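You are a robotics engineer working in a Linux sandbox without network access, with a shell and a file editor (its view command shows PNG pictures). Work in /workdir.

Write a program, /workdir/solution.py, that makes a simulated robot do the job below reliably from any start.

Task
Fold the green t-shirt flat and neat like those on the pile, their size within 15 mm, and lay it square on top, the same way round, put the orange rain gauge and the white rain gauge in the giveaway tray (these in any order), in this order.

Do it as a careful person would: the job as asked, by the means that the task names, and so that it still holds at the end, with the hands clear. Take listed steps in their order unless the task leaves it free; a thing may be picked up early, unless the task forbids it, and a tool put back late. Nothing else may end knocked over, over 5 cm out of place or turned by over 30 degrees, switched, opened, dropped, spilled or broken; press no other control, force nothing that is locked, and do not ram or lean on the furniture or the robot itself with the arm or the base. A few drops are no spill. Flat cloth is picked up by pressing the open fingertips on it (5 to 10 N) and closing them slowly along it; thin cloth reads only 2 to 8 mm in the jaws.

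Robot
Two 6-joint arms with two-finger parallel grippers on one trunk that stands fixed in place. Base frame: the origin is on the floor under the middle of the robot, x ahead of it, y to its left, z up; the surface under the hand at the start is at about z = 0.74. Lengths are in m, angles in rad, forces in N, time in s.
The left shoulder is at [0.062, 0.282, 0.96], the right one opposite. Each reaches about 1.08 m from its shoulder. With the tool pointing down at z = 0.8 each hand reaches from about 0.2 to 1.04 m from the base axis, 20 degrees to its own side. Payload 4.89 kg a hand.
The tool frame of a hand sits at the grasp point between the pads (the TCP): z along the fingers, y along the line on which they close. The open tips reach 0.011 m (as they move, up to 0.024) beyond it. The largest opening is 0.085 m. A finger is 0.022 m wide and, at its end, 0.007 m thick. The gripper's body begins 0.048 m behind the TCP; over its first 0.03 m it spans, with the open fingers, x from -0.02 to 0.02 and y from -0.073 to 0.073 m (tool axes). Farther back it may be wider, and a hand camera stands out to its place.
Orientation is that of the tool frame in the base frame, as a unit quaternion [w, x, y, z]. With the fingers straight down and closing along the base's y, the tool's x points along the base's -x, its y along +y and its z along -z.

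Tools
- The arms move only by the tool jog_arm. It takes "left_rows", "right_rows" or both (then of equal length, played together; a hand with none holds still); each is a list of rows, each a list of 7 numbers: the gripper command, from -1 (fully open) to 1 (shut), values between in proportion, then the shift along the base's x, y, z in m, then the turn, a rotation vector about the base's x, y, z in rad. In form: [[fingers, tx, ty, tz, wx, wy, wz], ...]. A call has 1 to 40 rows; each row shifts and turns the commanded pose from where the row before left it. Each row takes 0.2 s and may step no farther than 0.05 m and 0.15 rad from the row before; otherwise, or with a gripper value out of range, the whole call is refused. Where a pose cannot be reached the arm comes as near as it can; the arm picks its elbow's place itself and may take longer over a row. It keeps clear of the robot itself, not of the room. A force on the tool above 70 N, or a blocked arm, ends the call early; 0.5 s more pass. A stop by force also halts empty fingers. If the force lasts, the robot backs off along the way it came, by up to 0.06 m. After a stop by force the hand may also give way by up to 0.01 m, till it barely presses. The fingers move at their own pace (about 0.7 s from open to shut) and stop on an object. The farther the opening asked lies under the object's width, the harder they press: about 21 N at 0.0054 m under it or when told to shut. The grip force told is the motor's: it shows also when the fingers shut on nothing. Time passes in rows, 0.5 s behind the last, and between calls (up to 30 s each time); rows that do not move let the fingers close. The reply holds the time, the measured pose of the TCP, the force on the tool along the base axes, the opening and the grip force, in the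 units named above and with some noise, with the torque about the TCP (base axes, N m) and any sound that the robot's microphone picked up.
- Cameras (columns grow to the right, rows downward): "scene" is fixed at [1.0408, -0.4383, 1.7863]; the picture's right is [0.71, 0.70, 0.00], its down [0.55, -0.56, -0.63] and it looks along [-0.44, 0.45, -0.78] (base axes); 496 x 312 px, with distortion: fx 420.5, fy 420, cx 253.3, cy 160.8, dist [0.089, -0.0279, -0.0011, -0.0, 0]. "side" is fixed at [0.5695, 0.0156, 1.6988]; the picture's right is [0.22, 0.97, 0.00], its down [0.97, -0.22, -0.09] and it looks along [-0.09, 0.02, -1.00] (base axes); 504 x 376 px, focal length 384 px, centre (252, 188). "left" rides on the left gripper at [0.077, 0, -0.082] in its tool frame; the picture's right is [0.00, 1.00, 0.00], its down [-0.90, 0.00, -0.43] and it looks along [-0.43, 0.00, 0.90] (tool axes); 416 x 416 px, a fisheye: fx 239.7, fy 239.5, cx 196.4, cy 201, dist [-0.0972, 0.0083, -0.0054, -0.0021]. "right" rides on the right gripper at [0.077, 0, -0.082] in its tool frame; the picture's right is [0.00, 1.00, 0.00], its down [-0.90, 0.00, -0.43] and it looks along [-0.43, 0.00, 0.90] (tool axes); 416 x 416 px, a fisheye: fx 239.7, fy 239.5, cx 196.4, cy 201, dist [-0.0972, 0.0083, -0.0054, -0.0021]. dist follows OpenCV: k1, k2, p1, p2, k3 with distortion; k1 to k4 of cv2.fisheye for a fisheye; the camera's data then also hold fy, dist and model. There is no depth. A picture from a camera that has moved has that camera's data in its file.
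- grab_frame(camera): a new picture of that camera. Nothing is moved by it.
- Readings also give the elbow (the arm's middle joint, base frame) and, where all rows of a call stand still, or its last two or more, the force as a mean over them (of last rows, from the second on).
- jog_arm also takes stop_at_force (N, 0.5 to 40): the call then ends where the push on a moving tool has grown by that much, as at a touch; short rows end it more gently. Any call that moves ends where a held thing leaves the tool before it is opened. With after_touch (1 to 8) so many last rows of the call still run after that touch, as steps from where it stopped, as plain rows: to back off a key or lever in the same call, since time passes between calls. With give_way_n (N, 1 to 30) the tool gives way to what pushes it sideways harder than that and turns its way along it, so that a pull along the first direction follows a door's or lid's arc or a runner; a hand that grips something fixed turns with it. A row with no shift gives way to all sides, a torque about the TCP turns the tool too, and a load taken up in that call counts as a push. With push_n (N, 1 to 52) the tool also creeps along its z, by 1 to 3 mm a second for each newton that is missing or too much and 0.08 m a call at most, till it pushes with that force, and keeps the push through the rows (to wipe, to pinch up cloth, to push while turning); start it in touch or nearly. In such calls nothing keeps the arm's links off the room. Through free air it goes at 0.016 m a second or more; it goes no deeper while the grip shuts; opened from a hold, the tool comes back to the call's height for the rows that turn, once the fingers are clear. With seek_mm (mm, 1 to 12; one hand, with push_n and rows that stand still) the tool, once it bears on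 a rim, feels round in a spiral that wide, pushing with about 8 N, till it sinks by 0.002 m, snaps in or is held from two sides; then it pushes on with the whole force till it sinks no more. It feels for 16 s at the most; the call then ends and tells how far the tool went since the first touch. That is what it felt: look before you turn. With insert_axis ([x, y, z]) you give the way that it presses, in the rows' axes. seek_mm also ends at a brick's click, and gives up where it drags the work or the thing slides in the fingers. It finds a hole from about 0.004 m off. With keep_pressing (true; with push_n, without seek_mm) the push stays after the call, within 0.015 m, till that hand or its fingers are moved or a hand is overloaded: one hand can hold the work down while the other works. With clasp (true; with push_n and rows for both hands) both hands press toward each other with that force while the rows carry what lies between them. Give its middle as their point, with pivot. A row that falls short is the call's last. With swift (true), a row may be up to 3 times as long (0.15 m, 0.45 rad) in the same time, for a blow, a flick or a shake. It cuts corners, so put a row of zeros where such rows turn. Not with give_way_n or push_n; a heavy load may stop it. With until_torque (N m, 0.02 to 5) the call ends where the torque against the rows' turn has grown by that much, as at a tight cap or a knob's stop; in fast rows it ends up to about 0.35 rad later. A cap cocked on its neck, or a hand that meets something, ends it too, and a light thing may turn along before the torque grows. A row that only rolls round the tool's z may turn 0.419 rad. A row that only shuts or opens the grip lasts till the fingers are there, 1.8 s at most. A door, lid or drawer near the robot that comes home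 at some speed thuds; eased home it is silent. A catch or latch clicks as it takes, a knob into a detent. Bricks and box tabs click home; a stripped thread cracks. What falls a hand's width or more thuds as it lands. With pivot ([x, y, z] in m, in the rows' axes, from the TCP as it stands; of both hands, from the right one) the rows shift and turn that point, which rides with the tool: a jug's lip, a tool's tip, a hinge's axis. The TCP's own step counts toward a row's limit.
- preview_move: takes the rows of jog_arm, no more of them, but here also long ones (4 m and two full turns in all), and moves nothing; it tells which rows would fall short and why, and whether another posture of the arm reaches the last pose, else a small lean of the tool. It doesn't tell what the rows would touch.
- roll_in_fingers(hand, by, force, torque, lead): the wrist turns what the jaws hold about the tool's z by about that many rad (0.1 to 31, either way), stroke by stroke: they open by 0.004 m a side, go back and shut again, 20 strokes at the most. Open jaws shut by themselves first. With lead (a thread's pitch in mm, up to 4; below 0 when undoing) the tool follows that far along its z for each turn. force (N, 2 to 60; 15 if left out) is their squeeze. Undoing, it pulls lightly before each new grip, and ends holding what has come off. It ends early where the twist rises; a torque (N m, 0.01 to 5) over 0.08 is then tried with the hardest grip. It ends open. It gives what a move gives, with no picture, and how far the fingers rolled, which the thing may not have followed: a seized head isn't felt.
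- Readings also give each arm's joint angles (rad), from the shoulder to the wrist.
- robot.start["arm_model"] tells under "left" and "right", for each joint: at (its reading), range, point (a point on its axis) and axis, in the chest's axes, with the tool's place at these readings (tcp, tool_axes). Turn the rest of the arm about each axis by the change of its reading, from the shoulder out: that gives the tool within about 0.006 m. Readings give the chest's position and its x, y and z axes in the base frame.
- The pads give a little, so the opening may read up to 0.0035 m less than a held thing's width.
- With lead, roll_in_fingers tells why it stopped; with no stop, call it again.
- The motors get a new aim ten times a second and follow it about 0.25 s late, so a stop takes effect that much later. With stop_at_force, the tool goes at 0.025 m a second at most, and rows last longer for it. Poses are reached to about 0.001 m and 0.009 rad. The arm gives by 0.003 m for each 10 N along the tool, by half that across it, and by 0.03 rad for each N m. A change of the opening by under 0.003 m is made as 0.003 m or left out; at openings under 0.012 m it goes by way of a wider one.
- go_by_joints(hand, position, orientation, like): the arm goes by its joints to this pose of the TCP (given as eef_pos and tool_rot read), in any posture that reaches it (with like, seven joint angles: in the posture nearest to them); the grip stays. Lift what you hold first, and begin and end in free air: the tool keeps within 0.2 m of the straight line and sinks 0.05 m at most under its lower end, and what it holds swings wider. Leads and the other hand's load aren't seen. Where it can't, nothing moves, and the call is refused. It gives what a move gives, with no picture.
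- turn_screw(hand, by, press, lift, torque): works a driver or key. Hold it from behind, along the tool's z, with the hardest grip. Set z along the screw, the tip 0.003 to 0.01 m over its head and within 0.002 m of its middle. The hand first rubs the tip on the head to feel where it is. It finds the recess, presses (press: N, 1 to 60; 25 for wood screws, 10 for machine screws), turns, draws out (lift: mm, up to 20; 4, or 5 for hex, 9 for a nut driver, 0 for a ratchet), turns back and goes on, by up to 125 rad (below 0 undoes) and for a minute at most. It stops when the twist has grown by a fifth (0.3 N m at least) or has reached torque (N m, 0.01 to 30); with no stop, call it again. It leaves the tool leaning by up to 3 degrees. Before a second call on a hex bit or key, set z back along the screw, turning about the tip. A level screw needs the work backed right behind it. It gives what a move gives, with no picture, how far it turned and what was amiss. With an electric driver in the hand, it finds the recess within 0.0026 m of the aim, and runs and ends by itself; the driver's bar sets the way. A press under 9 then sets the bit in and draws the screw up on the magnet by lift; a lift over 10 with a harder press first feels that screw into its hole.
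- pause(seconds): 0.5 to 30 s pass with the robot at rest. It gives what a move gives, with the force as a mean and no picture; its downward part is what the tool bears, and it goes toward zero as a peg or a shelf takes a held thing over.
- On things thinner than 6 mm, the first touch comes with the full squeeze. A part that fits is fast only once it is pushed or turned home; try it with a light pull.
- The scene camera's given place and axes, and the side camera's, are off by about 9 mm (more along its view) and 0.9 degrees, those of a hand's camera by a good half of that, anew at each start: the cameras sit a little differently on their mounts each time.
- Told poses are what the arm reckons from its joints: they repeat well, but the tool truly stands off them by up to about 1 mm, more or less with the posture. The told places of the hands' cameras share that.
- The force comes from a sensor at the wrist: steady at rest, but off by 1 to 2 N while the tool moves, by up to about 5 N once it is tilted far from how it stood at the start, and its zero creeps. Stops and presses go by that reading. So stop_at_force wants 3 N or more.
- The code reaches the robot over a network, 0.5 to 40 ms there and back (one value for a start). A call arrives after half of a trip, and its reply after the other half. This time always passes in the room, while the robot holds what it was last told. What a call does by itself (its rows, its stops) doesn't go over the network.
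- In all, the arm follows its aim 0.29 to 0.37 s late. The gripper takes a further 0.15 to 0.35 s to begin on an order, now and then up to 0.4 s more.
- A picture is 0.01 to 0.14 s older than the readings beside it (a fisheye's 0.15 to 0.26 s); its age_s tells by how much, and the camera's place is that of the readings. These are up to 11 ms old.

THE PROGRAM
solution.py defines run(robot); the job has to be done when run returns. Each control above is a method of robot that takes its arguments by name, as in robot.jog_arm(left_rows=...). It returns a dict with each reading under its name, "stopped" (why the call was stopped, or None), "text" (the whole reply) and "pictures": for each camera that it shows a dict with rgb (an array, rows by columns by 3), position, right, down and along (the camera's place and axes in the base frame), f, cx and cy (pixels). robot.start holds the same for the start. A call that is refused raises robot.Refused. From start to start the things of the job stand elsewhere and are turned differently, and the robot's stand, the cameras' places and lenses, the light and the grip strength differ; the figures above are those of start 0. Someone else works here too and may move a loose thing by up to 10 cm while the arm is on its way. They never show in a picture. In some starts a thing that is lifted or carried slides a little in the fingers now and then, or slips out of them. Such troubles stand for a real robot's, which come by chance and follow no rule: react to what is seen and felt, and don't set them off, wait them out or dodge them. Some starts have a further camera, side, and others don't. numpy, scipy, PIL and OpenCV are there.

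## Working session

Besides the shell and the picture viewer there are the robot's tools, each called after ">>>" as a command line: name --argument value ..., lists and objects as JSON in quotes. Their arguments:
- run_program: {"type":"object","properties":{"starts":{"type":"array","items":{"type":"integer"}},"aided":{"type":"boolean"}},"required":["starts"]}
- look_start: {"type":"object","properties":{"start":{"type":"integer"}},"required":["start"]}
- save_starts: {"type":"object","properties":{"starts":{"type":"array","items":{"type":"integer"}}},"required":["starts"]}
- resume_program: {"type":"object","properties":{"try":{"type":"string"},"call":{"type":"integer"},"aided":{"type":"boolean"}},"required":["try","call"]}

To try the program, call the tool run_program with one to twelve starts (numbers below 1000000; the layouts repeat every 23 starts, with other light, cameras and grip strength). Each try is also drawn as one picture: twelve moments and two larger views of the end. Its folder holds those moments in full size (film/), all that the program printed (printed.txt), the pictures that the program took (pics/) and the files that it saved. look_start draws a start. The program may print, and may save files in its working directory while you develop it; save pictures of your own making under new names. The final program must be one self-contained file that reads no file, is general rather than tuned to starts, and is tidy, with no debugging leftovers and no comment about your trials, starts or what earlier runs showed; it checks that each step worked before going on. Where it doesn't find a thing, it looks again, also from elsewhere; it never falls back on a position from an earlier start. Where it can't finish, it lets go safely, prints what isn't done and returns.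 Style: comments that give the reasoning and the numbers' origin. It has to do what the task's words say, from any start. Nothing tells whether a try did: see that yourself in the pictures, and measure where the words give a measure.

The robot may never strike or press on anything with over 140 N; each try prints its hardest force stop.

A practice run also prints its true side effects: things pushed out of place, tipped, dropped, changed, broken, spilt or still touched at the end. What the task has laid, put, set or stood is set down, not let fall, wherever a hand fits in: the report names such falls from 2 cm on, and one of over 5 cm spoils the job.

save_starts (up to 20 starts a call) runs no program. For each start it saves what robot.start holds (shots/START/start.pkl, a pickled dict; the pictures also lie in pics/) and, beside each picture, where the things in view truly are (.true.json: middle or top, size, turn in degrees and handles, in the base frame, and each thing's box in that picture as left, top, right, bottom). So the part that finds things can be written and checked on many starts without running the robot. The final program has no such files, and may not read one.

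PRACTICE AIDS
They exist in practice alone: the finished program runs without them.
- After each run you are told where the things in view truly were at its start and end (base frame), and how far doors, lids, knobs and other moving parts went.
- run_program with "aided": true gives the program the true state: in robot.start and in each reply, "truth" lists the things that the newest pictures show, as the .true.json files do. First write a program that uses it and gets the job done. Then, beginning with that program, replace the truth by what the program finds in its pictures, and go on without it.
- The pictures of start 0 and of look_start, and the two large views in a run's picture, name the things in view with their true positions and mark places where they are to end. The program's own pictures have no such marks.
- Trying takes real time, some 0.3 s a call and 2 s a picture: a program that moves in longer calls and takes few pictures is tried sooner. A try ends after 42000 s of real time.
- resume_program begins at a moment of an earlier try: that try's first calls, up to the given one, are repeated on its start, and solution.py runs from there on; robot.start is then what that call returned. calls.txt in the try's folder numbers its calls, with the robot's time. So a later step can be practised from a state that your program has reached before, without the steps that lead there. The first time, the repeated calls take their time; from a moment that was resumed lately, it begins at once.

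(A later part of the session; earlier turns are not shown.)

```bash
cd /workdir && ls && wc -l solution.py dev/*.py
```

```text
dev
pics
runs
shots
solution.py
start0
tmp
  105 solution.py
  229 dev/base.py
   17 dev/dbg.py
   85 dev/exp3.py
  134 dev/exp4.py
   27 dev/fake.py
   42 dev/rig.py
  155 dev/see.py
   46 dev/xutil.py
  840 total
```

```bash
cd /workdir && cat solution.py
```

```text
import sys; sys.path.insert(0,'/workdir/dev')
from rig import *
CFG={9:dict(tilt=0.0,ease=0.01,T=1,lift=0.14,end=0.030),32:dict(tilt=0.05,ease=0.01,T=2,lift=0.14,end=0.035),55:dict(tilt=0.09,ease=0.02,T=4,lift=0.11,end=0.030),
     21:dict(tilt=0.05,ease=0.02,T=1,lift=0.17,end=0.030),26:dict(tilt=0.0,ease=0.02,T=5,lift=0.14,end=0.027),44:dict(tilt=0.05,ease=0.0,T=6,lift=0.14,end=0.030)}
def half(y): return wrap(2*y)/2
def P3(z,h): return np.array([z.real,z.imag,h])
def U(z): return z/abs(z)
def run(robot):
    logto(); a=Arms(robot); S=start_no(); near,left=EDGE[S%23]; C=CFG[S]
    T=list(survey(a)); e,pile,pu=calibrate(a,at(thing(T,'folded green t-shirt')['centre'],0.8))
    a.move({'right':pose([0.55,-0.5,1.15])},speed=0.5,swift=True); clear2(a,T)
    X=near+0.25; Y=-0.02; G=Grid(near-0.05,near+0.65,-0.45,0.4,0.0015)
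    def top(h,tag,z=0.744,G=G):
        cam=a.picture(h); t=shirt(a,tag); cam=remounted(cam,e) if h=='right' else cam; v=G.view(cam,z)
        m=cloth_mask(v)
        if tag!='pile': m&=np.abs(cx(G.xy)-pile)>0.19
        s=Shape(G,v,blobs(m)[0]); save(tag,draw(s,t)); pickle.dump((cam,t),open('c%02d_%s.pkl'%(cnt[0],tag),'wb')); return s
    def look(tag,c=None,z=1.13,keep=False,h=0.744):
        c=complex(X-0.02,Y) if c is None else c
        a.move({**({} if keep else {'left':pose([X-0.05,Y+0.42,1.02])}),'right':leaned('right',P3(c,z),0),'right_grip':0.085,'speed':0.5},STILL,swift=True)
        return top('right',tag,h)
    def closing(h,c):
        y=half(np.angle(c)-np.pi/2)
        return y-SIDE[h]*np.pi if SIDE[h]*y>0.9 else y
    def gp(h,p,c): return leaned(h,P3(p,Z),closing(h,c))
    def pinch(P,w=0.045,extra=0.0):
        g=lambda w:{h+'_grip':w for h in P}; d=0.0225 if w<0.055 else tipz(w)+0.002
        ax=lambda p,d:shifted(p,*(-d*rotation_of(p).apply(UP)))
        a.move({**{h:shifted(ax(p,d),dz=0.10) for h,p in P.items()},**g(w),'speed':0.45},{h:shifted(ax(p,d),dz=0.018+extra) for h,p in P.items()},{**{h:shifted(ax(p,d),dz=extra) for h,p in P.items()},'time':0.4},
               *([{**{h:shifted(ax(p,0.0225),dz=extra) for h,p in P.items()},**g(0.045),'time':0.4}] if w>=0.055 else []),g(0),swift=True)
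    def release(H,w=0.04,up=0.09):
        a.move({h+'_grip':w for h in H},{**{h:shifted(a.pose(h),dz=0.03) for h in H},'speed':0.15},{**{h:shifted(a.pose(h),dz=up) for h in H},'speed':0.4},swift=True)
    def both(E,dz,z,yaw=None,dh=0): return {h:leaned(h,P3(E[h]+dz,z+dh*(h=='right')),a.pose(h)[3] if yaw is None else yaw) for h in E}
    c=cx(np.array(thing(T,'green t-shirt')['centre']))
    s=look('heap',c+0.02,1.05); Q=s.line[s.line.imag>s.middle.imag]; tip,d=s.tip(U(Q[np.argmax(abs(Q-s.middle))]-s.middle))
    pinch({'right':gp('right',tip+0.016*d,1j*d)})
    a.move({'right':shifted(a.pose('right'),dz=0.15)},{'right':leaned('right',at((X,Y+0.05),1.36),0),'left':pose([X-0.05,0.45,1.05]),'speed':0.4},{'time':0.6},{'right':pose([X,Y-0.33,0.98]),'left':pose([X+0.05,Y+0.1,1.1]),'speed':0.3},{'time':0.2},swift=True)
    s=top('left','tail'); tip,d=s.tip(1j)
    pinch({'left':gp('left',tip+0.02*d,1j*d)})
    E={h:complex(X+0.16,Y-0.05+SIDE[h]*0.21) for h in HANDS}
    a.move({'left':shifted(a.pose('left'),dz=0.1)},{**both(E,-0.33,1.14,0),'speed':0.3},{'time':0.4},both(E,-0.33,1.08,0),{**both(E,0,Z+0.05,0),'speed':0.25},swift=True)
    release(['right'])
    s=look('diag',complex(X-0.05,-0.12),1.17,keep=True)
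    side,o,r,m=s.sleeve(); print('sleeve',side,m)
    tip,d=s.tip(r*mirrored(U(-0.1+1j),side)) if m<0.008 else s.tip(U(-1+0.7j))
    if m<0.008:
        q=o+r*mirrored(SLEEVE_TIP,side); L=s.line[abs(s.line-q)<0.03]; tip=L[np.argmax((L/(r*mirrored(U(0.1+1j),side))).real)]; d=U(s.points[abs(s.points-tip)<0.04].mean()-tip)
    pinch({'right':gp('right',tip+0.018*d,1j*d)})
    def hang_lay(E,way,depth,span,ease,tilt=0,yaw=None,end=0.035,stretch=True):
        mid=(E['left']+E['right'])/2; w=U(E['left']-E['right']); F=lambda d:{h:mid+SIDE[h]*w*np.sqrt(d*d-tilt*tilt)/2 for h in HANDS}
        back=-way*(depth+0.03); z=Z+depth+0.05-tilt/2
        a.move({h:shifted(a.pose(h),*vec(0.2*(mid+back-cx(a.pose('left')+a.pose('right'))/2)),0.1) for h in HANDS},{**both(F(span),back,z,yaw,tilt),'speed':0.3},*([] if stretch else [{'time':0.4}]),swift=True)
        if stretch:
            a.move(both(F(span+0.09),back,z,yaw,tilt),stop_at_force=3); span=np.linalg.norm((a.pose('left')-a.pose('right'))[:3])-ease; print('span',span)
        save('hang',a.picture('scene')['rgb']); shirt(a,'hang')
        first=both(F(span),back,z-0.03,yaw,tilt); tilt=0
        a.move(first,both(F(span),-0.07*way,Z+0.075,yaw),{**both(F(span),0,Z+end,yaw),'speed':0.12}); release(HANDS,0.035)
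    W=lambda z:complex(X,Y-0.239)-1j*z
    hang_lay({'left':W(-0.465-0.155j),'right':W(-0.135-0.247j)},-1,0.5,0.325,C['ease'],C['tilt'],0)
    s=look('rough'); FOLD=0.104
    def marks(s,side):
        o,r,m=s.collar(); o2,r2,m2=s.hem(side,o,r); print('marks',side,m,m2)
        q=o+r*mirrored(-0.0253+FOLD*1j,side); near_=s.line[abs(s.line-q)<0.03]; off=(near_-q)/r; k=np.argmin(abs(off.imag))
        return {'right':(q+r*(off[k].real-0.015),1j*r),'left':(o2+r2*mirrored(-0.478+0.013+FOLD*1j,side),1j*r2)},m2<0.005
    side=1; M,ok=marks(s,1)
    if s.drop is None: print('NO FRONT')
    if not ok:
        o,r,m=s.collar(); tip,d=s.tip(r*U(-1+1j)); M['left']=(tip+0.02*d,1j*d); q=o+r*(-0.062+0.14j); M['right']=(q,1j*r)
        pinch({h:gp(h,*M[h]) for h in HANDS}); hang_lay({'left':W(-0.465+0.155j),'right':W(-0.062+0.14j)},1,0.4,0.35,0.01)
        s=look('rough'); side=-1; M,ok=marks(s,-1)
        if not ok: return
    pinch({h:gp(h,*M[h]) for h in HANDS},0.04)
    E={'left':W(-0.466+side*FOLD*1j),'right':W(-0.039+side*FOLD*1j)}
    for h in HANDS: print('yaw',h,a.pose(h)[3])
    hang_lay(E,side,0.36,0.427,0,end=C['end'],stretch=False)
    s=look('tuck1'); M,ok=marks(s,-side)
    pinch({h:gp(h,*M[h]) for h in HANDS},0.04)
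    w=U(M['left'][0]-M['right'][0]); mid=(M['left'][0]+M['right'][0])/2; E={h:mid+SIDE[h]*w*max(0.427,abs(M['left'][0]-M['right'][0]))/2 for h in HANDS}; out=-side*w*-1j; H=C['lift']
    a.move(both(E,-0.03*out,Z+0.08),both(E,-(H-0.02)*out,Z+0.024+H),{'time':0.4},both(E,-0.035*out,Z+0.055),{**both(E,0,Z+C['end']),'speed':0.1},speed=0.2); release(HANDS,0.035)
    s=look('tuck2',h=0.747,z=1.1)
    def rect(s,u):
        (c,wh,ang)=cv2.minAreaRect((vec(s.line)*1e3).astype('f4')); r=np.exp(1j*np.radians(ang)); r*=1j**np.round(np.angle(u/r)/(np.pi/2)); Q=s.line/r
        lo,hi=complex(Q.real.min(),Q.imag.min()),complex(Q.real.max(),Q.imag.max()); print('RECT',hi-lo,'fill',s.area/((hi-lo).real*(hi-lo).imag)); return r*(lo+hi)/2,r,hi-lo
    c,u,size=rect(s,-1j); V=C['T']
    if V!=5:
        k=size.imag/2-0.022; n=1j*u
        pinch({'left':gp('left',c+k*n,u),'right':pose(P3(c-k*n,Z),closing('right',u),0.33*vec(n))},0.05,0.003)
        P={h:a.pose(h) for h in HANDS}; mv=lambda l,z:{h:shifted(P[h],*vec(u*l+SIDE[h]*n*0.002),z) for h in HANDS}
        a.move(mv(0.03,0.1),mv(0.1,0.26),{'time':0.4},mv(0.1,0.22),mv(-0.1,0.045),{**mv(-0.15,0.012),'speed':0.1},speed=0.2); release(HANDS,0.04)
        s=look('half',c-0.03*u,h=0.75,z=1.05); c,u,size=rect(s,u)
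        if V==6: g=c+u*(size.real/2-0.035)
        else: g=c-u*(size.real/2-(0.028 if V==2 else 0.018))
    else: g=c
    cl=1j*u if V==4 else u; yaw=closing('right',cl); turn=np.angle(pu/u)
    if abs(yaw+turn)>2.4: yaw-=np.pi
    pinch({'right':pose(P3(g,Z),yaw)},{2:0.075,5:0.075,4:0.04}.get(V,0.054),0 if V==5 else 0.003); p=a.pose('right')
    way=-1 if V==6 else 1; f=pile-way*pu*(0.09 if V==6 else 0.108); q=lambda k,z:leaned('right',P3(f+k*way*pu,0.802+z),yaw+turn)
    spy=pose([0.45,0.0,1.0],np.angle(pile-0.45),1.1*vec(U(pile-0.45)))
    body=u*way*(V!=5)
    a.move({'right':shifted(p,*vec(body*0.04),0.1)},{'right':shifted(p,*vec(body*0.15),0.31)},{'right':q(0.22,0.29)},{'left':spy,'speed':0.4},speed=0.2,swift=True)
    save('carry',a.picture('left')['rgb']); shirt(a,'carry')
    a.move({'right':q(0.215,0.245)},{'right':q(0.11,0.14)},speed=0.15); save('carry',a.picture('left')['rgb'])
    a.move({'right':q(0.03,0.065)},{'right':q(0,0.04),'speed':0.1},speed=0.15); save('carry',a.picture('left')['rgb']); release(['right'],0.05)
    a.move({'right':leaned('right',P3(pile+0.05,1.1),0),'right_grip':0.085,'speed':0.4},STILL,swift=True)
    s=top('right','pile',0.812,Grid(pile.real-0.2,pile.real+0.2,pile.imag-0.24,pile.imag+0.24,0.001)); rect(s,pu)
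```

```bash
cd /workdir && cat dev/base.py dev/see.py
```

```text
import time
import cv2
import numpy as np
from scipy.spatial.transform import Rotation, Slerp

HANDS = ("left", "right")
SIDE = {"left": 1.0, "right": -1.0}
OTHER = {"left": "right", "right": "left"}
UP = np.array([0.0, 0.0, 1.0])
MAX_OPENING = 0.085
ROW_TIME = 0.2

# Arm geometry, read off robot.start["arm_model"].
BASE = {h: np.array([0.06, 0.42 * SIDE[h], 0.96]) for h in HANDS}
UPPER_ARM, FOREARM, WRIST_OFFSET, WRIST_LINK, TOOL_LENGTH = 0.425, 0.392, 0.134, 0.1, 0.242
JOINT_LOW = np.array([-2.967, -1.658, 0.035, -1.152, -2.967, -3.054])
JOINT_HIGH = np.array([2.967, 1.955, 2.862, 4.765, 2.967, 3.054])
FINGERS_DOWN = Rotation.from_quat([0, 1, 0, 0])


def unit(v):
    v = np.asarray(v, float)
    return v / (np.linalg.norm(v) + 1e-12)


def heading(angle):
    return np.array([np.cos(angle), np.sin(angle)])


def angle_of(v):
    return float(np.arctan2(v[1], v[0]))


def wrap(angle):
    return (angle + np.pi) % (2 * np.pi) - np.pi


def at(xy, z):
    return np.array([xy[0], xy[1], z], float)


def tool_rotation(yaw, lean=0.0, toward=0.0):
    """Fingers down, turned by yaw, then leaned so that they point `lean` rad toward a heading."""
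    axis = np.array([np.sin(toward), -np.cos(toward), 0.0])
    return Rotation.from_rotvec(axis * lean) * Rotation.from_euler("z", yaw) * FINGERS_DOWN


def arm_posture(hand, position, rotation, flipped=False):
    """Joint angles and (elbow, wrist, wrist end) of the elbow-up posture, or None if out of reach."""
    side, axes = SIDE[hand], rotation.as_matrix()
    end = position - TOOL_LENGTH * axes[:, 2] - BASE[hand]
    radius = np.hypot(end[0], end[1])
    if radius < WRIST_OFFSET + 0.02:
        return None
    pan = angle_of(end) + side * np.arcsin(WRIST_OFFSET / radius)
    out, across = at(heading(pan), 0), at(heading(pan + np.pi / 2), 0)
    link = unit(np.cross(axes[:, 2], across)) * (-1 if flipped else 1)
    wrist = end - WRIST_LINK * link
    r, z = wrist @ out, wrist[2]
    cosine = (r * r + z * z - UPPER_ARM ** 2 - FOREARM ** 2) / (2 * UPPER_ARM * FOREARM)
    if abs(cosine) > 1:
        return None
    bend = np.arccos(cosine)
    lift = np.arctan2(r, z) - np.arctan2(FOREARM * np.sin(bend), UPPER_ARM + FOREARM * cosine)
    pitch = np.arctan2(-link[2], link @ out)
    q4 = (lift + bend - pitch + 1.35) % (2 * np.pi) - 1.35
    q5 = wrap(np.pi / 2 + side * np.arctan2(axes[:, 2] @ across, axes[:, 2] @ np.cross(across, link)))
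    q6 = side * np.arctan2(-axes[:, 1] @ link, -axes[:, 0] @ link)
    joints = np.array([-side * pan, lift, bend, q4, q5, q6])
    elbow = UPPER_ARM * (np.sin(lift) * out + np.cos(lift) * UP)
    return joints, BASE[hand] + np.array([elbow, r * out + z * UP, end])


def pose(position, yaw=0.0, lean=(0.0, 0.0)):
    """A tool pose as six numbers: place, yaw (not wrapped) and the lean as a horizontal vector."""
    return np.array([*position, yaw, *lean], float)


def rotation_of(p):
    return tool_rotation(p[3], np.hypot(p[4], p[5]), angle_of(p[4:]))


def shifted(p, dx=0.0, dy=0.0, dz=0.0):
    return p + np.array([dx, dy, dz, 0, 0, 0])


def outward(hand, xy):
    """Heading of the arm's plane when its tool is over xy."""
    d = np.asarray(xy[:2]) - BASE[hand][:2]
    return angle_of(d) + SIDE[hand] * np.arcsin(WRIST_OFFSET / max(np.linalg.norm(d), 0.2))


def reachable(hand, p, bend=0.3):
    found = arm_posture(hand, p[:3], rotation_of(p))
    if found is None:
        return False
    q = found[0]
    return bool(q[2] > bend and np.all(q > JOINT_LOW + 0.06) and np.all(q < JOINT_HIGH - 0.06)
                and abs(p[3] - outward(hand, p)) < 3.2)


def leaned(hand, position, yaw, most=1.6):
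    """The pose with the least outward lean that the arm reaches."""
    for lean in np.arange(0, most, 0.04):
        p = pose(position, yaw, lean * heading(outward(hand, position)))
        if reachable(hand, p):
            return p
    return None


def project(cam, points):
    d = np.asarray(points, float) - cam["position"]
    x, y, z = d @ cam["right"], d @ cam["down"], d @ cam["along"]
    k = cam.get("dist", np.zeros(5))
    if cam.get("model") == "fisheye":
        r = np.hypot(x, y) + 1e-12
        t = np.arctan2(r, z)
        ok, t2 = t < 1.0, t * t
        scale = t * (1 + t2 * (k[0] + t2 * (k[1] + t2 * (k[2] + t2 * k[3])))) / r
        u, v = x * scale, y * scale
    else:
        u, v = x / np.maximum(z, 1e-3), y / np.maximum(z, 1e-3)
        r2 = u * u + v * v
        ok, scale = (z > 0.05) & (r2 < 1.5), 1 + r2 * (k[0] + r2 * (k[1] + r2 * k[4]))
        u, v = (u * scale + 2 * k[2] * u * v + k[3] * (r2 + 2 * u * u),
                v * scale + k[2] * (r2 + 2 * v * v) + 2 * k[3] * u * v)
    return np.stack([np.where(ok, cam["cx"] + cam["f"] * u, -9),
                     np.where(ok, cam["cy"] + cam.get("fy", cam["f"]) * v, -9)], -1)


class Grid:
    """A raster on the table, drawn as the robot sees it: ahead is up, left is left."""

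    def __init__(self, x0, x1, y0, y1, step):
        self.corner, self.step = np.array([x1, y1]), step
        self.shape = (int(round((x1 - x0) / step)), int(round((y1 - y0) / step)))
        self.xy = self.corner - step * np.moveaxis(np.indices(self.shape), 0, -1)

    def pixel(self, xy):
        return ((self.corner - np.asarray(xy)[..., :2]) / self.step)[..., ::-1]

    def place(self, pixel):
        return self.corner - self.step * np.asarray(pixel, float)[..., ::-1]

    def view(self, cam, z, image=None):
        uv = project(cam, np.dstack([self.xy, np.full(self.shape, z)])).astype(np.float32)
        return cv2.remap(cam["rgb"] if image is None else image, uv[..., 0], uv[..., 1], cv2.INTER_LINEAR)


def green(rgb):
    r, g, b = np.moveaxis(rgb.astype(np.float32), -1, 0)
    return (g > 1.5 * b + 4) & (g > 1.05 * r)


class Arms:
    def __init__(self, robot):
        self.robot, self.state = robot, robot.start
        self.opening = {h: robot.start[h + "_grip_width"] for h in HANDS}
        self.yaw = {h: 0.0 for h in HANDS}
        self.verbose = True

    def rotation(self, hand):
        w, x, y, z = self.state[hand + "_tool_rot"]
        return Rotation.from_quat([x, y, z, w])

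    def pose(self, hand):
        rotation = self.rotation(hand)
        z = rotation.apply(UP)
        lean = np.arccos(np.clip(-z[2], -1, 1)) * unit(z[:2])
        upright = tool_rotation(0, np.linalg.norm(lean), angle_of(lean))
        yaw = -(upright.inv() * rotation).as_rotvec()[2]
        joints = self.state[hand + "_joint angles"]
        near = SIDE[hand] * (joints[6] - joints[0])
        return pose(self.state[hand + "_eef_pos"], near + wrap(yaw - near), lean)

    def width(self, hand):
        return self.state[hand + "_grip_width"]

    def force(self, hand):
        return np.array(self.state[hand + "_wrist_force"])

    def jog(self, rows, **options):
        t, c = time.time(), self.state["clock"]
        self.state = self.robot.jog_arm(**{h + "_rows": np.array(r).tolist() for h, r in rows.items()}, **options)
        if self.verbose:
            print("  jog t=%.1f (%.1f, real %.0f)" % (self.state["clock"], self.state["clock"] - c, time.time() - t),
                  *["%s %s F%s w%.4f" % (h[0], self.pose(h).round(3), self.force(h), self.width(h)) for h in rows],
                  (self.state["stopped"] or "")[:90], flush=True)
        return self.state["stopped"]

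    def move(self, *steps, speed=0.24, **options):
        """Steps are dicts: a pose under a hand's name, an opening under "left_grip" or "right_grip",
        and "speed" or a least "time". Returns the reason of a stop, or None."""
        hands = [h for h in HANDS if any(h in s or h + "_grip" in s for s in steps)]
        now = {h: self.pose(h) for h in hands}
        opening = dict(self.opening)
        rows, asked = {h: [] for h in hands}, []
        stretch = 3 if options.get("swift") else 1
        for step in steps:
            goal = {h: step.get(h, now[h]) for h in hands}
            pace = min(step.get("speed", speed) * ROW_TIME, 0.049 * stretch)
            count = max([1, step.get("time", 0) / ROW_TIME - 1e-6]
                        + [np.linalg.norm((goal[h] - now[h])[:3]) / pace for h in hands]
                        + [np.linalg.norm((goal[h] - now[h])[3:]) / (0.14 * stretch) for h in hands])
            count = int(np.ceil(count))
            before = dict(opening)
            for i in range(count):
                for h in hands:
                    a, b = (now[h] + (goal[h] - now[h]) * k / count for k in (i, i + 1))
                    target = step.get(h + "_grip", before[h])
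                    opening[h] = before[h] + (target - before[h]) * (i + 1) / count if step.get("ramp") else target
                    turn = (rotation_of(b) * rotation_of(a).inv()).as_rotvec()
                    rows[h].append([np.clip(1 - 2 * opening[h] / MAX_OPENING, -1, 1), *(b - a)[:3], *turn])
                asked.append(dict(opening))
            now = goal
        for first in range(0, len(asked), 40):
            self.opening = asked[min(first + 40, len(asked)) - 1]
            stopped = self.jog({h: rows[h][first:first + 40] for h in hands}, **options)
            if stopped:
                return stopped
        return None

    def picture(self, camera):
        reply = self.robot.grab_frame(camera=camera)
        self.truth = reply.get("truth")
        cam = dict(reply["pictures"][camera])
        for key in ("position", "right", "down", "along"):
            cam[key] = np.array(cam[key], float)
        return cam
from base import *
from scipy import ndimage
from scipy.optimize import least_squares
TABLE = 0.74
AXES = ("right", "down", "along")


def chroma(rgb):
    """Shares of red, green and blue, which shadows hardly change."""
    rgb = cv2.GaussianBlur(rgb.astype(np.float32), (0, 0), 0.8) + 3
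    return np.moveaxis(rgb / rgb.sum(-1, keepdims=True), -1, 0)


def blobs(mask, least=1):
    """The connected parts of a mask, largest first."""
    labels, count = ndimage.label(mask)
    sizes = np.bincount(labels.ravel())[1:]
    return [labels == k + 1 for k in np.argsort(-sizes) if sizes[k] >= least]


def around(xy, radius, step):
    return Grid(xy[0] - radius, xy[0] + radius, xy[1] - radius, xy[1] + radius, step)


def prints(grid, view):
    """The dark drop prints that lie inside green cloth, as masks."""
    cloth = green(view)
    r, g, b = chroma(view)
    return blobs(ndimage.binary_fill_holes(cloth) & (b > 0.5 * (np.median(b[cloth]) + 0.45)),
                 0.0012 / grid.step ** 2) if cloth.any() else []


def drop_mark(cam, xy, z):
    """Middle and heading of the drop print near xy; the drop's point shows the way to the collar."""
    grid = around(xy, 0.1, 0.001)
    found = prints(grid, grid.view(cam, z))
    if not found:
        return None
    points = grid.xy[found[0]]
    middle = points.mean(0)
    axis = np.linalg.svd(points - middle, full_matrices=False)[2][0]
    return middle, axis * np.sign(np.sum(((points - middle) @ axis) ** 3)), len(points)


def remounted(cam, error):
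    """The camera shifted and turned by an error that is given along its own axes."""
    axes = np.array([cam[k] for k in AXES]).T
    turned = axes @ Rotation.from_rotvec(error[3:]).as_matrix()
    return {**cam, "position": cam["position"] + axes @ error[:3], **dict(zip(AXES, turned.T))}


def fit_mount(sightings, guess):
    """Mount error of a hand camera and the place of one mark, from the mark's pixels in many poses."""
    def misfit(x):
        pixels = [project(remounted(cam, x[:6]), x[6:]) - pixel for cam, pixel in sightings]
        return np.concatenate([np.ravel(pixels) / 0.3, x[:3] / 0.005, x[3:6] / 0.009])
    fit = least_squares(misfit, np.r_[np.zeros(6), guess], loss="soft_l1", f_scale=2, x_scale=0.01)
    return fit.x[:6], fit.x[6:], 0.3 * np.sqrt(np.mean(fit.fun[:-6] ** 2))


def cx(xy):
    return xy[..., 0] + 1j * xy[..., 1]


def vec(z):
    return np.stack([np.real(z), np.imag(z)], -1)


def resampled(points, step):
    """A closed polygon (complex numbers) as points at equal steps."""
    points = np.append(points, points[0])
    run = np.r_[0, np.cumsum(np.abs(np.diff(points)))]
    return np.interp(np.arange(0, run[-1] - step / 2, step), run, points)


# The flat shirt as complex numbers: real toward the collar, imaginary to its left, 0 between the collar's points.
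HALF_OUTLINE = np.array([-0.019, -0.014 + 0.03j, 0.058j, -0.05 + 0.149j, -0.135 + 0.265j, -0.213 + 0.195j,
                         -0.197 + 0.167j, -0.478 + 0.168j])
SHOULDER, SLEEVE_TIP, HEM_CORNER = HALF_OUTLINE[[3, 4, 7]]
STEP = 0.002
PATTERN = resampled(np.r_[HALF_OUTLINE, HALF_OUTLINE[:0:-1].conj()], STEP)
# Stretches of that outline, by distance along it from the neck.
COLLAR_PIECE, SLEEVE_PIECE, HEM_PIECE = (-0.11, 0.11), (-0.075, 0.37), (0.62, 0.81)


def mirrored(point, side):
    return point.real + 1j * side * point.imag


def cloth_mask(view):
    """Green cloth with its print; the edge lies halfway between the table's colour and the cloth's."""
    sure = green(view)
    if sure.sum() < 50:
        return sure
    _, g, b = np.moveaxis(view.astype(np.float32), -1, 0)
    tint = cv2.GaussianBlur(g - b, (0, 0), 0.8)
    rim = ndimage.binary_dilation(sure, iterations=12) & ~ndimage.binary_dilation(sure, iterations=6)
    edge = tint > 0.5 * (np.median(tint[sure]) + np.median(tint[rim]))
    mask = sure | (edge & ndimage.binary_dilation(sure, iterations=4))
    return ndimage.binary_fill_holes(ndimage.binary_opening(mask))


class Shape:
    """The shirt as seen from above: its points, its outline and its print."""

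    def __init__(self, grid, view, mask):
        self.grid, self.view, self.mask = grid, view, mask
        self.points = cx(grid.xy[mask])
        self.middle, self.area = self.points.mean(), len(self.points) * grid.step ** 2
        contour = max(cv2.findContours(mask.astype(np.uint8), cv2.RETR_EXTERNAL, cv2.CHAIN_APPROX_NONE)[0], key=len)
        line = ndimage.gaussian_filter1d(grid.place(contour[:, 0]), 1.5, axis=0, mode="wrap")
        self.line = resampled(cx(line), STEP)
        drops = [d for d in prints(grid, view) if (d & mask).any()]
        self.drop = cx(grid.xy[drops[0]]).mean() if drops else None

    def matches(self, piece, side=1):
        """Origin, turn and misfit of the pattern with that piece laid on each stretch of the outline."""
        first, last = sorted(int(round(side * end / STEP)) for end in piece)
        part = PATTERN[np.arange(first, last) % len(PATTERN)]
        windows = self.line[(np.arange(len(self.line))[:, None] + np.arange(len(part))) % len(self.line)]
        middles, shape = windows.mean(1), part - part.mean()
        turns = (windows - middles[:, None]) @ shape.conj()
        turns /= np.abs(turns)
        misfit = np.sqrt(np.mean(np.abs(windows - middles[:, None] - turns[:, None] * shape) ** 2, 1))
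        return middles - turns * part.mean(), turns, misfit

    def collar(self):
        origins, turns, misfit = self.matches(COLLAR_PIECE)
        k = np.argmin(misfit)
        return origins[k], turns[k], misfit[k]

    def hem(self, side, origin, turn):
        """The hem's corner on that side, near where the collar says that it should be."""
        origins, turns, misfit = self.matches(HEM_PIECE, side)
        corner = mirrored(HEM_CORNER, side)
        corners = origins + turns * corner
        off = np.abs(np.abs(corners - origin) - abs(corner))
        misfit = misfit + 0.1 * np.maximum(off - 0.03, 0) + 0.1 * np.maximum(np.abs(np.angle(turns / turn)) - 0.45, 0)
        k = np.argmin(misfit)
        return origins[k], turns[k], misfit[k]

    def sleeve(self):
        """The side of the flattest sleeve, and the pattern's place by it."""
        found = []
        for side in (1, -1):
            origins, turns, misfit = self.matches(SLEEVE_PIECE, side)
            k = np.argmin(misfit)
            found.append((side, origins[k], turns[k], misfit[k]))
        return min(found, key=lambda f: f[3])

    def tip(self, way):
        """The farthest point that way, and the way from it into the cloth."""
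        tip = self.line[np.argmax((self.line / way).real)]
        inward = self.points[np.abs(self.points - tip) < 0.04].mean() - tip
        return tip, inward / abs(inward)
```

```bash
cd /workdir && cat dev/rig.py dev/xutil.py dev/dbg.py dev/fake.py tmp/t5.py tmp/rows.py tmp/mont.py
```

```text
"""Development stand-ins: rigid things by truth, calibration, logging."""
from xutil import *
from dbg import *
STILL={'time':0.4}
def calibrate(a,P):
    out=outward('right',P); cams=[]
    for yaw,lo,ls,dist,bx,by in [(1.7,0.7,0,0.45,0,0),(1.7,0.3,0,0.25,0,-0.4),(0,0.35,0,0.4,0.6,-0.2),(0,0.3,0.5,0.25,0,-0.2),(0,0.7,0,0.35,0,-0.75),(0,0.3,-0.5,0.25,0,-0.2),(0,0.35,0,0.4,-0.6,-0.2),(-1.7,0.3,0,0.25,0,-0.4),(-1.7,0.7,0,0.45,0,0)]:
        p=pose([0,0,0],out+yaw,lo*heading(out)+ls*heading(out+np.pi/2))
        ray=unit(np.array([-0.43,0,0.9])+bx*np.array([0,1,0])+by*np.array([-0.9,0,-0.43]))
        p[:3]=P-rotation_of(p).apply(np.array([0.077,0,-0.082])+dist*ray)
        if reachable('right',p) and p[2]>0.89: a.move({'right':p},STILL,speed=0.5,swift=True); cams.append(a.picture('right'))
    e=np.zeros(6)
    for it in range(2):
        M=[(c,drop_mark(remounted(c,e),P[:2],P[2])) for c in cams]; M=[(c,m) for c,m in M if m]
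        e,P,r=fit_mount([(c,project(remounted(c,e),at(m[0],P[2]))) for c,m in M],P)
    u=np.mean([cx(m[1]) for c,m in M]); u=u/abs(u)*np.exp(-0.023j); c=cx(P)+u*(0.027-0.005j)
    print('CAL',e,r,c,np.degrees(np.angle(u))); return e,c,u
def clear2(a,T):
    near,left=EDGE[start_no()%23]; h='left'
    def fresh(n,z):
        t=thing(T,n)
        for k in range(4):
            a.move({h:leaned(h,at(t['centre'],z),0),'left_grip':0.075},speed=0.4,swift=True); a.picture(h); t2=thing(a.truth,n) or t
            if np.linalg.norm(np.subtract(t2['centre'],t['centre']))<0.005: break
            t=t2
        return t2
    for i,n in enumerate(('orange rain gauge','white rain gauge')):
        a.move({h:leaned(h,at(thing(T,n)['centre'],1.0),0)},speed=0.4,swift=True)
        for k in range(3):
            if carry(a,h,fresh(n,0.89)['centre'],(near+0.23+0.075*i,left-0.04),0.82,0,0,0.075) and not a.state['stopped']: break
    for k in range(3):
        a.move({h:leaned(h,at(thing(T,'giveaway tray')['centre'],1.0),0)},speed=0.4,swift=True)
        t=fresh('giveaway tray',0.89); T.append({**t,'centre':[*t['centre'][:2],0.76+1e-4*(k+1)]})
        if t['centre'][1]>left-0.1: break
        y=wrap(2*np.radians(t['yaw']+90))/2; g=np.array(t['centre'][:2])-0.062*heading(y)
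        p,q=pose(at(g,0.778),y+np.pi/2),pose([near+0.09,left-0.07-0.062,0.778],0)
        if y>0: q[3]=np.pi*0.999
        else: q[1]+=0.124
        if y>0: p[3]-=np.pi; q[3]=0
        a.move({h:shifted(p,dz=0.08),'left_grip':0.035},{h:p,'speed':0.1},{'left_grip':0})
        st=a.move({h:shifted(q,dz=0.002)},{h:q}); a.move({'left_grip':0.035},{h:shifted(a.pose(h),dz=0.2)})
        if not st: break
import os,pickle
from base import *
np.set_printoptions(precision=3,suppress=True,linewidth=220)
Z=0.74
import sys
def logto(): sys.stdout=open('log.txt','w',buffering=1)
def start_no(): return int(os.getcwd().split('start')[-1].split('_')[0])
def thing(T,name):
    t=[t for t in T if t['name']==name and 'centre' in t]
    return max(t,key=lambda t:t['centre'][2]) if t else None
def shirt(a,tag=''):
    t=thing(a.truth,'green t-shirt')
    if t: print('SHIRT',tag,'open',t['lies_open'],'own',t['own_corners'],'neck',t['neck'],'top',t['top_z'],{k:v for k,v in t.items() if k not in('name','centre','corners','own_corners','neck','top_z','lies_open','box')},flush=True)
    return t
cnt=[0]
def save(tag,rgb):
    cnt[0]+=1; cv2.imwrite('v%02d_%s.png'%(cnt[0],tag),rgb[:,:,::-1])
def survey(a):
    a.move({'right':pose([0.68,-0.45,1.2]),'left':pose([0.68,0.25,1.2])})
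    return pickle.load(open('/workdir/dev/layouts.pkl','rb'))[start_no()%23]
EDGE={0:(.4,.6),1:(.3,.5),2:(.55,.45),3:(.4,.5),4:(.4,.5),5:(.6,.55),6:(.25,.55),7:(.3,.5),8:(.2,.5),9:(.35,.55),10:(.2,.8),11:(.4,.6),12:(.45,.45),13:(.4,.6),14:(.25,.45),15:(.4,.6),16:(.25,.65),17:(.25,.45),18:(.25,.65),19:(.65,.45),20:(.6,.8),21:(.35,.55),22:(.55,.45)}
def carry(a,h,src,dst,z,y0,y1,w):
    p,q=leaned(h,at(src,z),y0),leaned(h,at(dst,z),y1)
    if p[4:].any() or q[4:].any():
        l=max(p[4:],q[4:],key=np.linalg.norm); p[4:]=l; q[4:]=l
    a.move({h:shifted(p,dz=0.15),h+'_grip':w},{h:shifted(p,dz=0.03)},{h:p,'speed':0.1})
    a.move({h+'_grip':0,'time':0.2})
    if a.width(h)<0.001: a.move({h+'_grip':w},{h:shifted(p,dz=0.25)}); return False
    a.move({h:shifted(p,dz=0.13)},{h:shifted(q,dz=0.13)},{h:shifted(q,dz=0.02)},{h:shifted(q,dz=0.001),'speed':0.05})
    a.move({h+'_grip':w,'time':0.4},{h:shifted(q,dz=0.15)}); return True
def clear(a,T):
    near,left=EDGE[start_no()%23]
    for i,n in enumerate(('orange rain gauge','white rain gauge')):
        c=thing(T,n)['centre']
        for k in range(3):
            if carry(a,'left',c,(near+0.30+0.1*i,left-0.05),0.82,0,0,0.07): break
            a.picture('left'); c=(thing(a.truth,n) or thing(T,n))['centre']
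    t=thing(T,'giveaway tray'); y=wrap(2*np.radians(t['yaw']+90))/2   # long side along y when y=0
    n=heading(y); g=np.array(t['centre'][:2])-0.062*n
    carry(a,'left',g,(near+0.11,left-0.075+0.062),0.785,y+np.pi/2,0,0.03)
def tipz(w): return 0.024-0.013*(w/0.085)**2.5
def pinch(a,P,w=0.04,push=7,rows=4):
    """P: hand-> pose with z = surface"""
    a.move({**{h:shifted(p,dz=0.09) for h,p in P.items()},**{h+'_grip':w for h in P}},{h:shifted(p,dz=tipz(w)+0.012) for h,p in P.items()})
    a.move({**{h+'_grip':w for h in P},'time':0.8},push_n=push)
    a.move({**{h+'_grip':0 for h in P},'time':0.2*rows,'ramp':True},push_n=push)
from see import *
def draw(s,t=None,extra=()):
    v=s.view.copy(); G=s.grid; px=lambda z:np.round(G.pixel(vec(np.asarray(z)))).astype(np.int32)
    o,r,m=s.collar(); txt='c%.1f'%(m*1e3)
    def piece(o,r,p,side,col):
        a,b=sorted(int(round(side*e/STEP)) for e in p); cv2.polylines(v,[px(o+r*PATTERN[np.arange(a,b)%len(PATTERN)])],False,col,1)
    piece(o,r,COLLAR_PIECE,1,(255,0,0))
    for side in(1,-1):
        o2,r2,m=s.hem(side,o,r); txt+=' h%.1f'%(m*1e3)
        if m<0.008: piece(o2,r2,HEM_PIECE,side,(0,0,255))
    side,o2,r2,m=s.sleeve(); txt+=' s%d:%.1f A%.3f %s'%(side,m*1e3,s.area,'F' if s.drop is not None else '')
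    if m<0.008: piece(o2,r2,SLEEVE_PIECE,side,(255,0,255))
    if t:
        for p,n in zip(t['own_corners']+[t['neck']],'ABDCN'): q=tuple(int(k) for k in G.pixel(p)); cv2.putText(v,n,q,0,0.4,(255,0,0),1); cv2.circle(v,q,2,(255,0,0),-1)
    for z in extra: cv2.circle(v,tuple(int(k) for k in px(z)),3,(255,255,255),1)
    cv2.putText(v,txt,(5,v.shape[0]-8),0,0.6,(255,255,0),2)
    return v
"""A stand-in robot that only follows rows; catches typos and unreachable poses before a real run."""
import sys,os,pickle,importlib.util
sys.path.insert(0,'/workdir/dev')
import numpy as np
from scipy.spatial.transform import Rotation as R
from base import arm_posture
class Fake:
    class Refused(Exception): pass
    def __init__(s,start,pic):
        s.start=pickle.load(open(f'/workdir/shots/{start%23}/start.pkl','rb')); s.s=dict(s.start); s.pic=pic; s.t=0
    def jog_arm(s,**k):
        s.s=dict(s.s)
        for h in('left','right'):
            rows=k.get(h+'_rows')
            if rows is None: continue
            p=np.array(s.s[h+'_eef_pos']); w,x,y,z=s.s[h+'_tool_rot']; r=R.from_quat([x,y,z,w]); m=3 if k.get('swift') else 1
            for row in rows:
                assert np.linalg.norm(row[1:4])<=0.05*m and np.linalg.norm(row[4:])<=0.15*m,row
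                p=p+row[1:4]; r=R.from_rotvec(row[4:])*r
                f=arm_posture(h,p,r)
                if f is None: print('UNREACH',h,p,file=sys.stderr)
            x,y,z,w=r.as_quat(); s.s[h+'_eef_pos']=p.tolist(); s.s[h+'_tool_rot']=[w,x,y,z]; s.s[h+'_grip_width']=max(0.005,(1-rows[-1][0])/2*0.085)
            if f: q=f[0]; s.s[h+'_joint angles']=[q[0],q[1],0,*q[2:]]
            n=len(rows)
        s.s['clock']+=0.2*n+0.5; s.s['stopped']=None
        return s.s
    def grab_frame(s,camera): return s.pic(s,camera)
import sys,os; sys.path[:0]=['/workdir','/workdir/dev']
from fake import *
import solution, base, xutil, see, cv2
for S in solution.CFG:
    os.makedirs(f'/tmp/f_start{S}',exist_ok=True); os.chdir(f'/tmp/f_start{S}')
    near=xutil.EDGE[S%23][0]; X=near+0.25; T=pickle.load(open('/workdir/dev/layouts.pkl','rb'))[S%23]; pt=xutil.thing(T,'folded green t-shirt')
    solution.calibrate=lambda a,P:(np.zeros(6),complex(*pt['centre'][:2]),np.exp(1j*np.radians(pt['yaw']+90)))
    def pic(s,c):
        cam=dict(position=np.array([X,-0.2,1.74]),right=np.array([0,-1,0.]),down=np.array([-1,0,0.]),along=np.array([0,0,-1.]),f=500,cx=400,cy=400)
        im=np.full((800,800,3),128,'u1'); tag=sys._getframe(3).f_locals.get('tag')
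        Z=see.PATTERN
        if tag in('tuck2','half'): Z=Z.real.clip(-0.48 if tag=='tuck2' else -0.24,0)+1j*Z.imag.clip(-.105,.105)
        Z=complex(X,-0.26)-1j*Z
        if tag=='pile': Z=Z-Z.mean()+complex(*pt['centre'][:2])
        cv2.fillPoly(im,[base.project(cam,np.c_[Z.real,Z.imag,0.744+0*Z.real]).astype('i4')],(100,160,40)); cam['rgb']=im
        return dict(pictures={c:cam},truth=[t for t in T if t['name']!='green t-shirt'])
    f=Fake(S,pic); solution.run(f); print(S,f.s['clock'],file=sys.stderr)
import sys,glob; sys.path.insert(0,'/workdir/tmp')
from mont import mont
import numpy as np
run,size,keys=sys.argv[1],int(sys.argv[2]),sys.argv[3].split(',')
dirs=sorted(glob.glob(f'/workdir/runs/{run}_start*'),key=lambda d:int(d.split('start')[-1]))
if len(sys.argv)>4: dirs=[d for d in dirs if d.split('start')[-1] in sys.argv[4].split(',')]
F=[[x for x in sorted(glob.glob(d+'/v*.png')) if any(k in x.split('/')[-1] for k in keys)] for d in dirs]
n=max(map(len,F)); print([d.split('start')[-1] for d in dirs])
if n<=2: mont([x for f in F for x in f],'/workdir/tmp/m.png',max(1,1950//size),size)
else: mont([x for f in F for x in f+[np.zeros((10,size,3),'u1')]*(n-len(f))],'/workdir/tmp/m.png',n,size)
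import sys,cv2,numpy as np,glob,os
def mont(files,out,cols=3,S=620):
    ims=[]
    for f in files:
        im=cv2.imread(f) if isinstance(f,str) else f
        k=min(S/im.shape[1],S/im.shape[0]); im=cv2.resize(im,None,fx=k,fy=k,interpolation=cv2.INTER_CUBIC if k>1 else cv2.INTER_AREA)
        if isinstance(f,str): cv2.putText(im,os.path.basename(f)[:-4],(3,14),0,0.5,(0,0,255),1)
        ims.append(im)
    rows=[]
    for i in range(0,len(ims),cols):
        H=max(m.shape[0] for m in ims[i:i+cols]); r=np.zeros((H,S*cols,3),np.uint8)
        for j,m in enumerate(ims[i:i+cols]): r[:m.shape[0],j*S:j*S+m.shape[1]]=m[:,:S]
        rows.append(r)
    cv2.imwrite(out,np.vstack(rows))
if __name__=='__main__':
    mont(sys.argv[3:],'/workdir/tmp/m.png',int(sys.argv[1]),int(sys.argv[2]))
```

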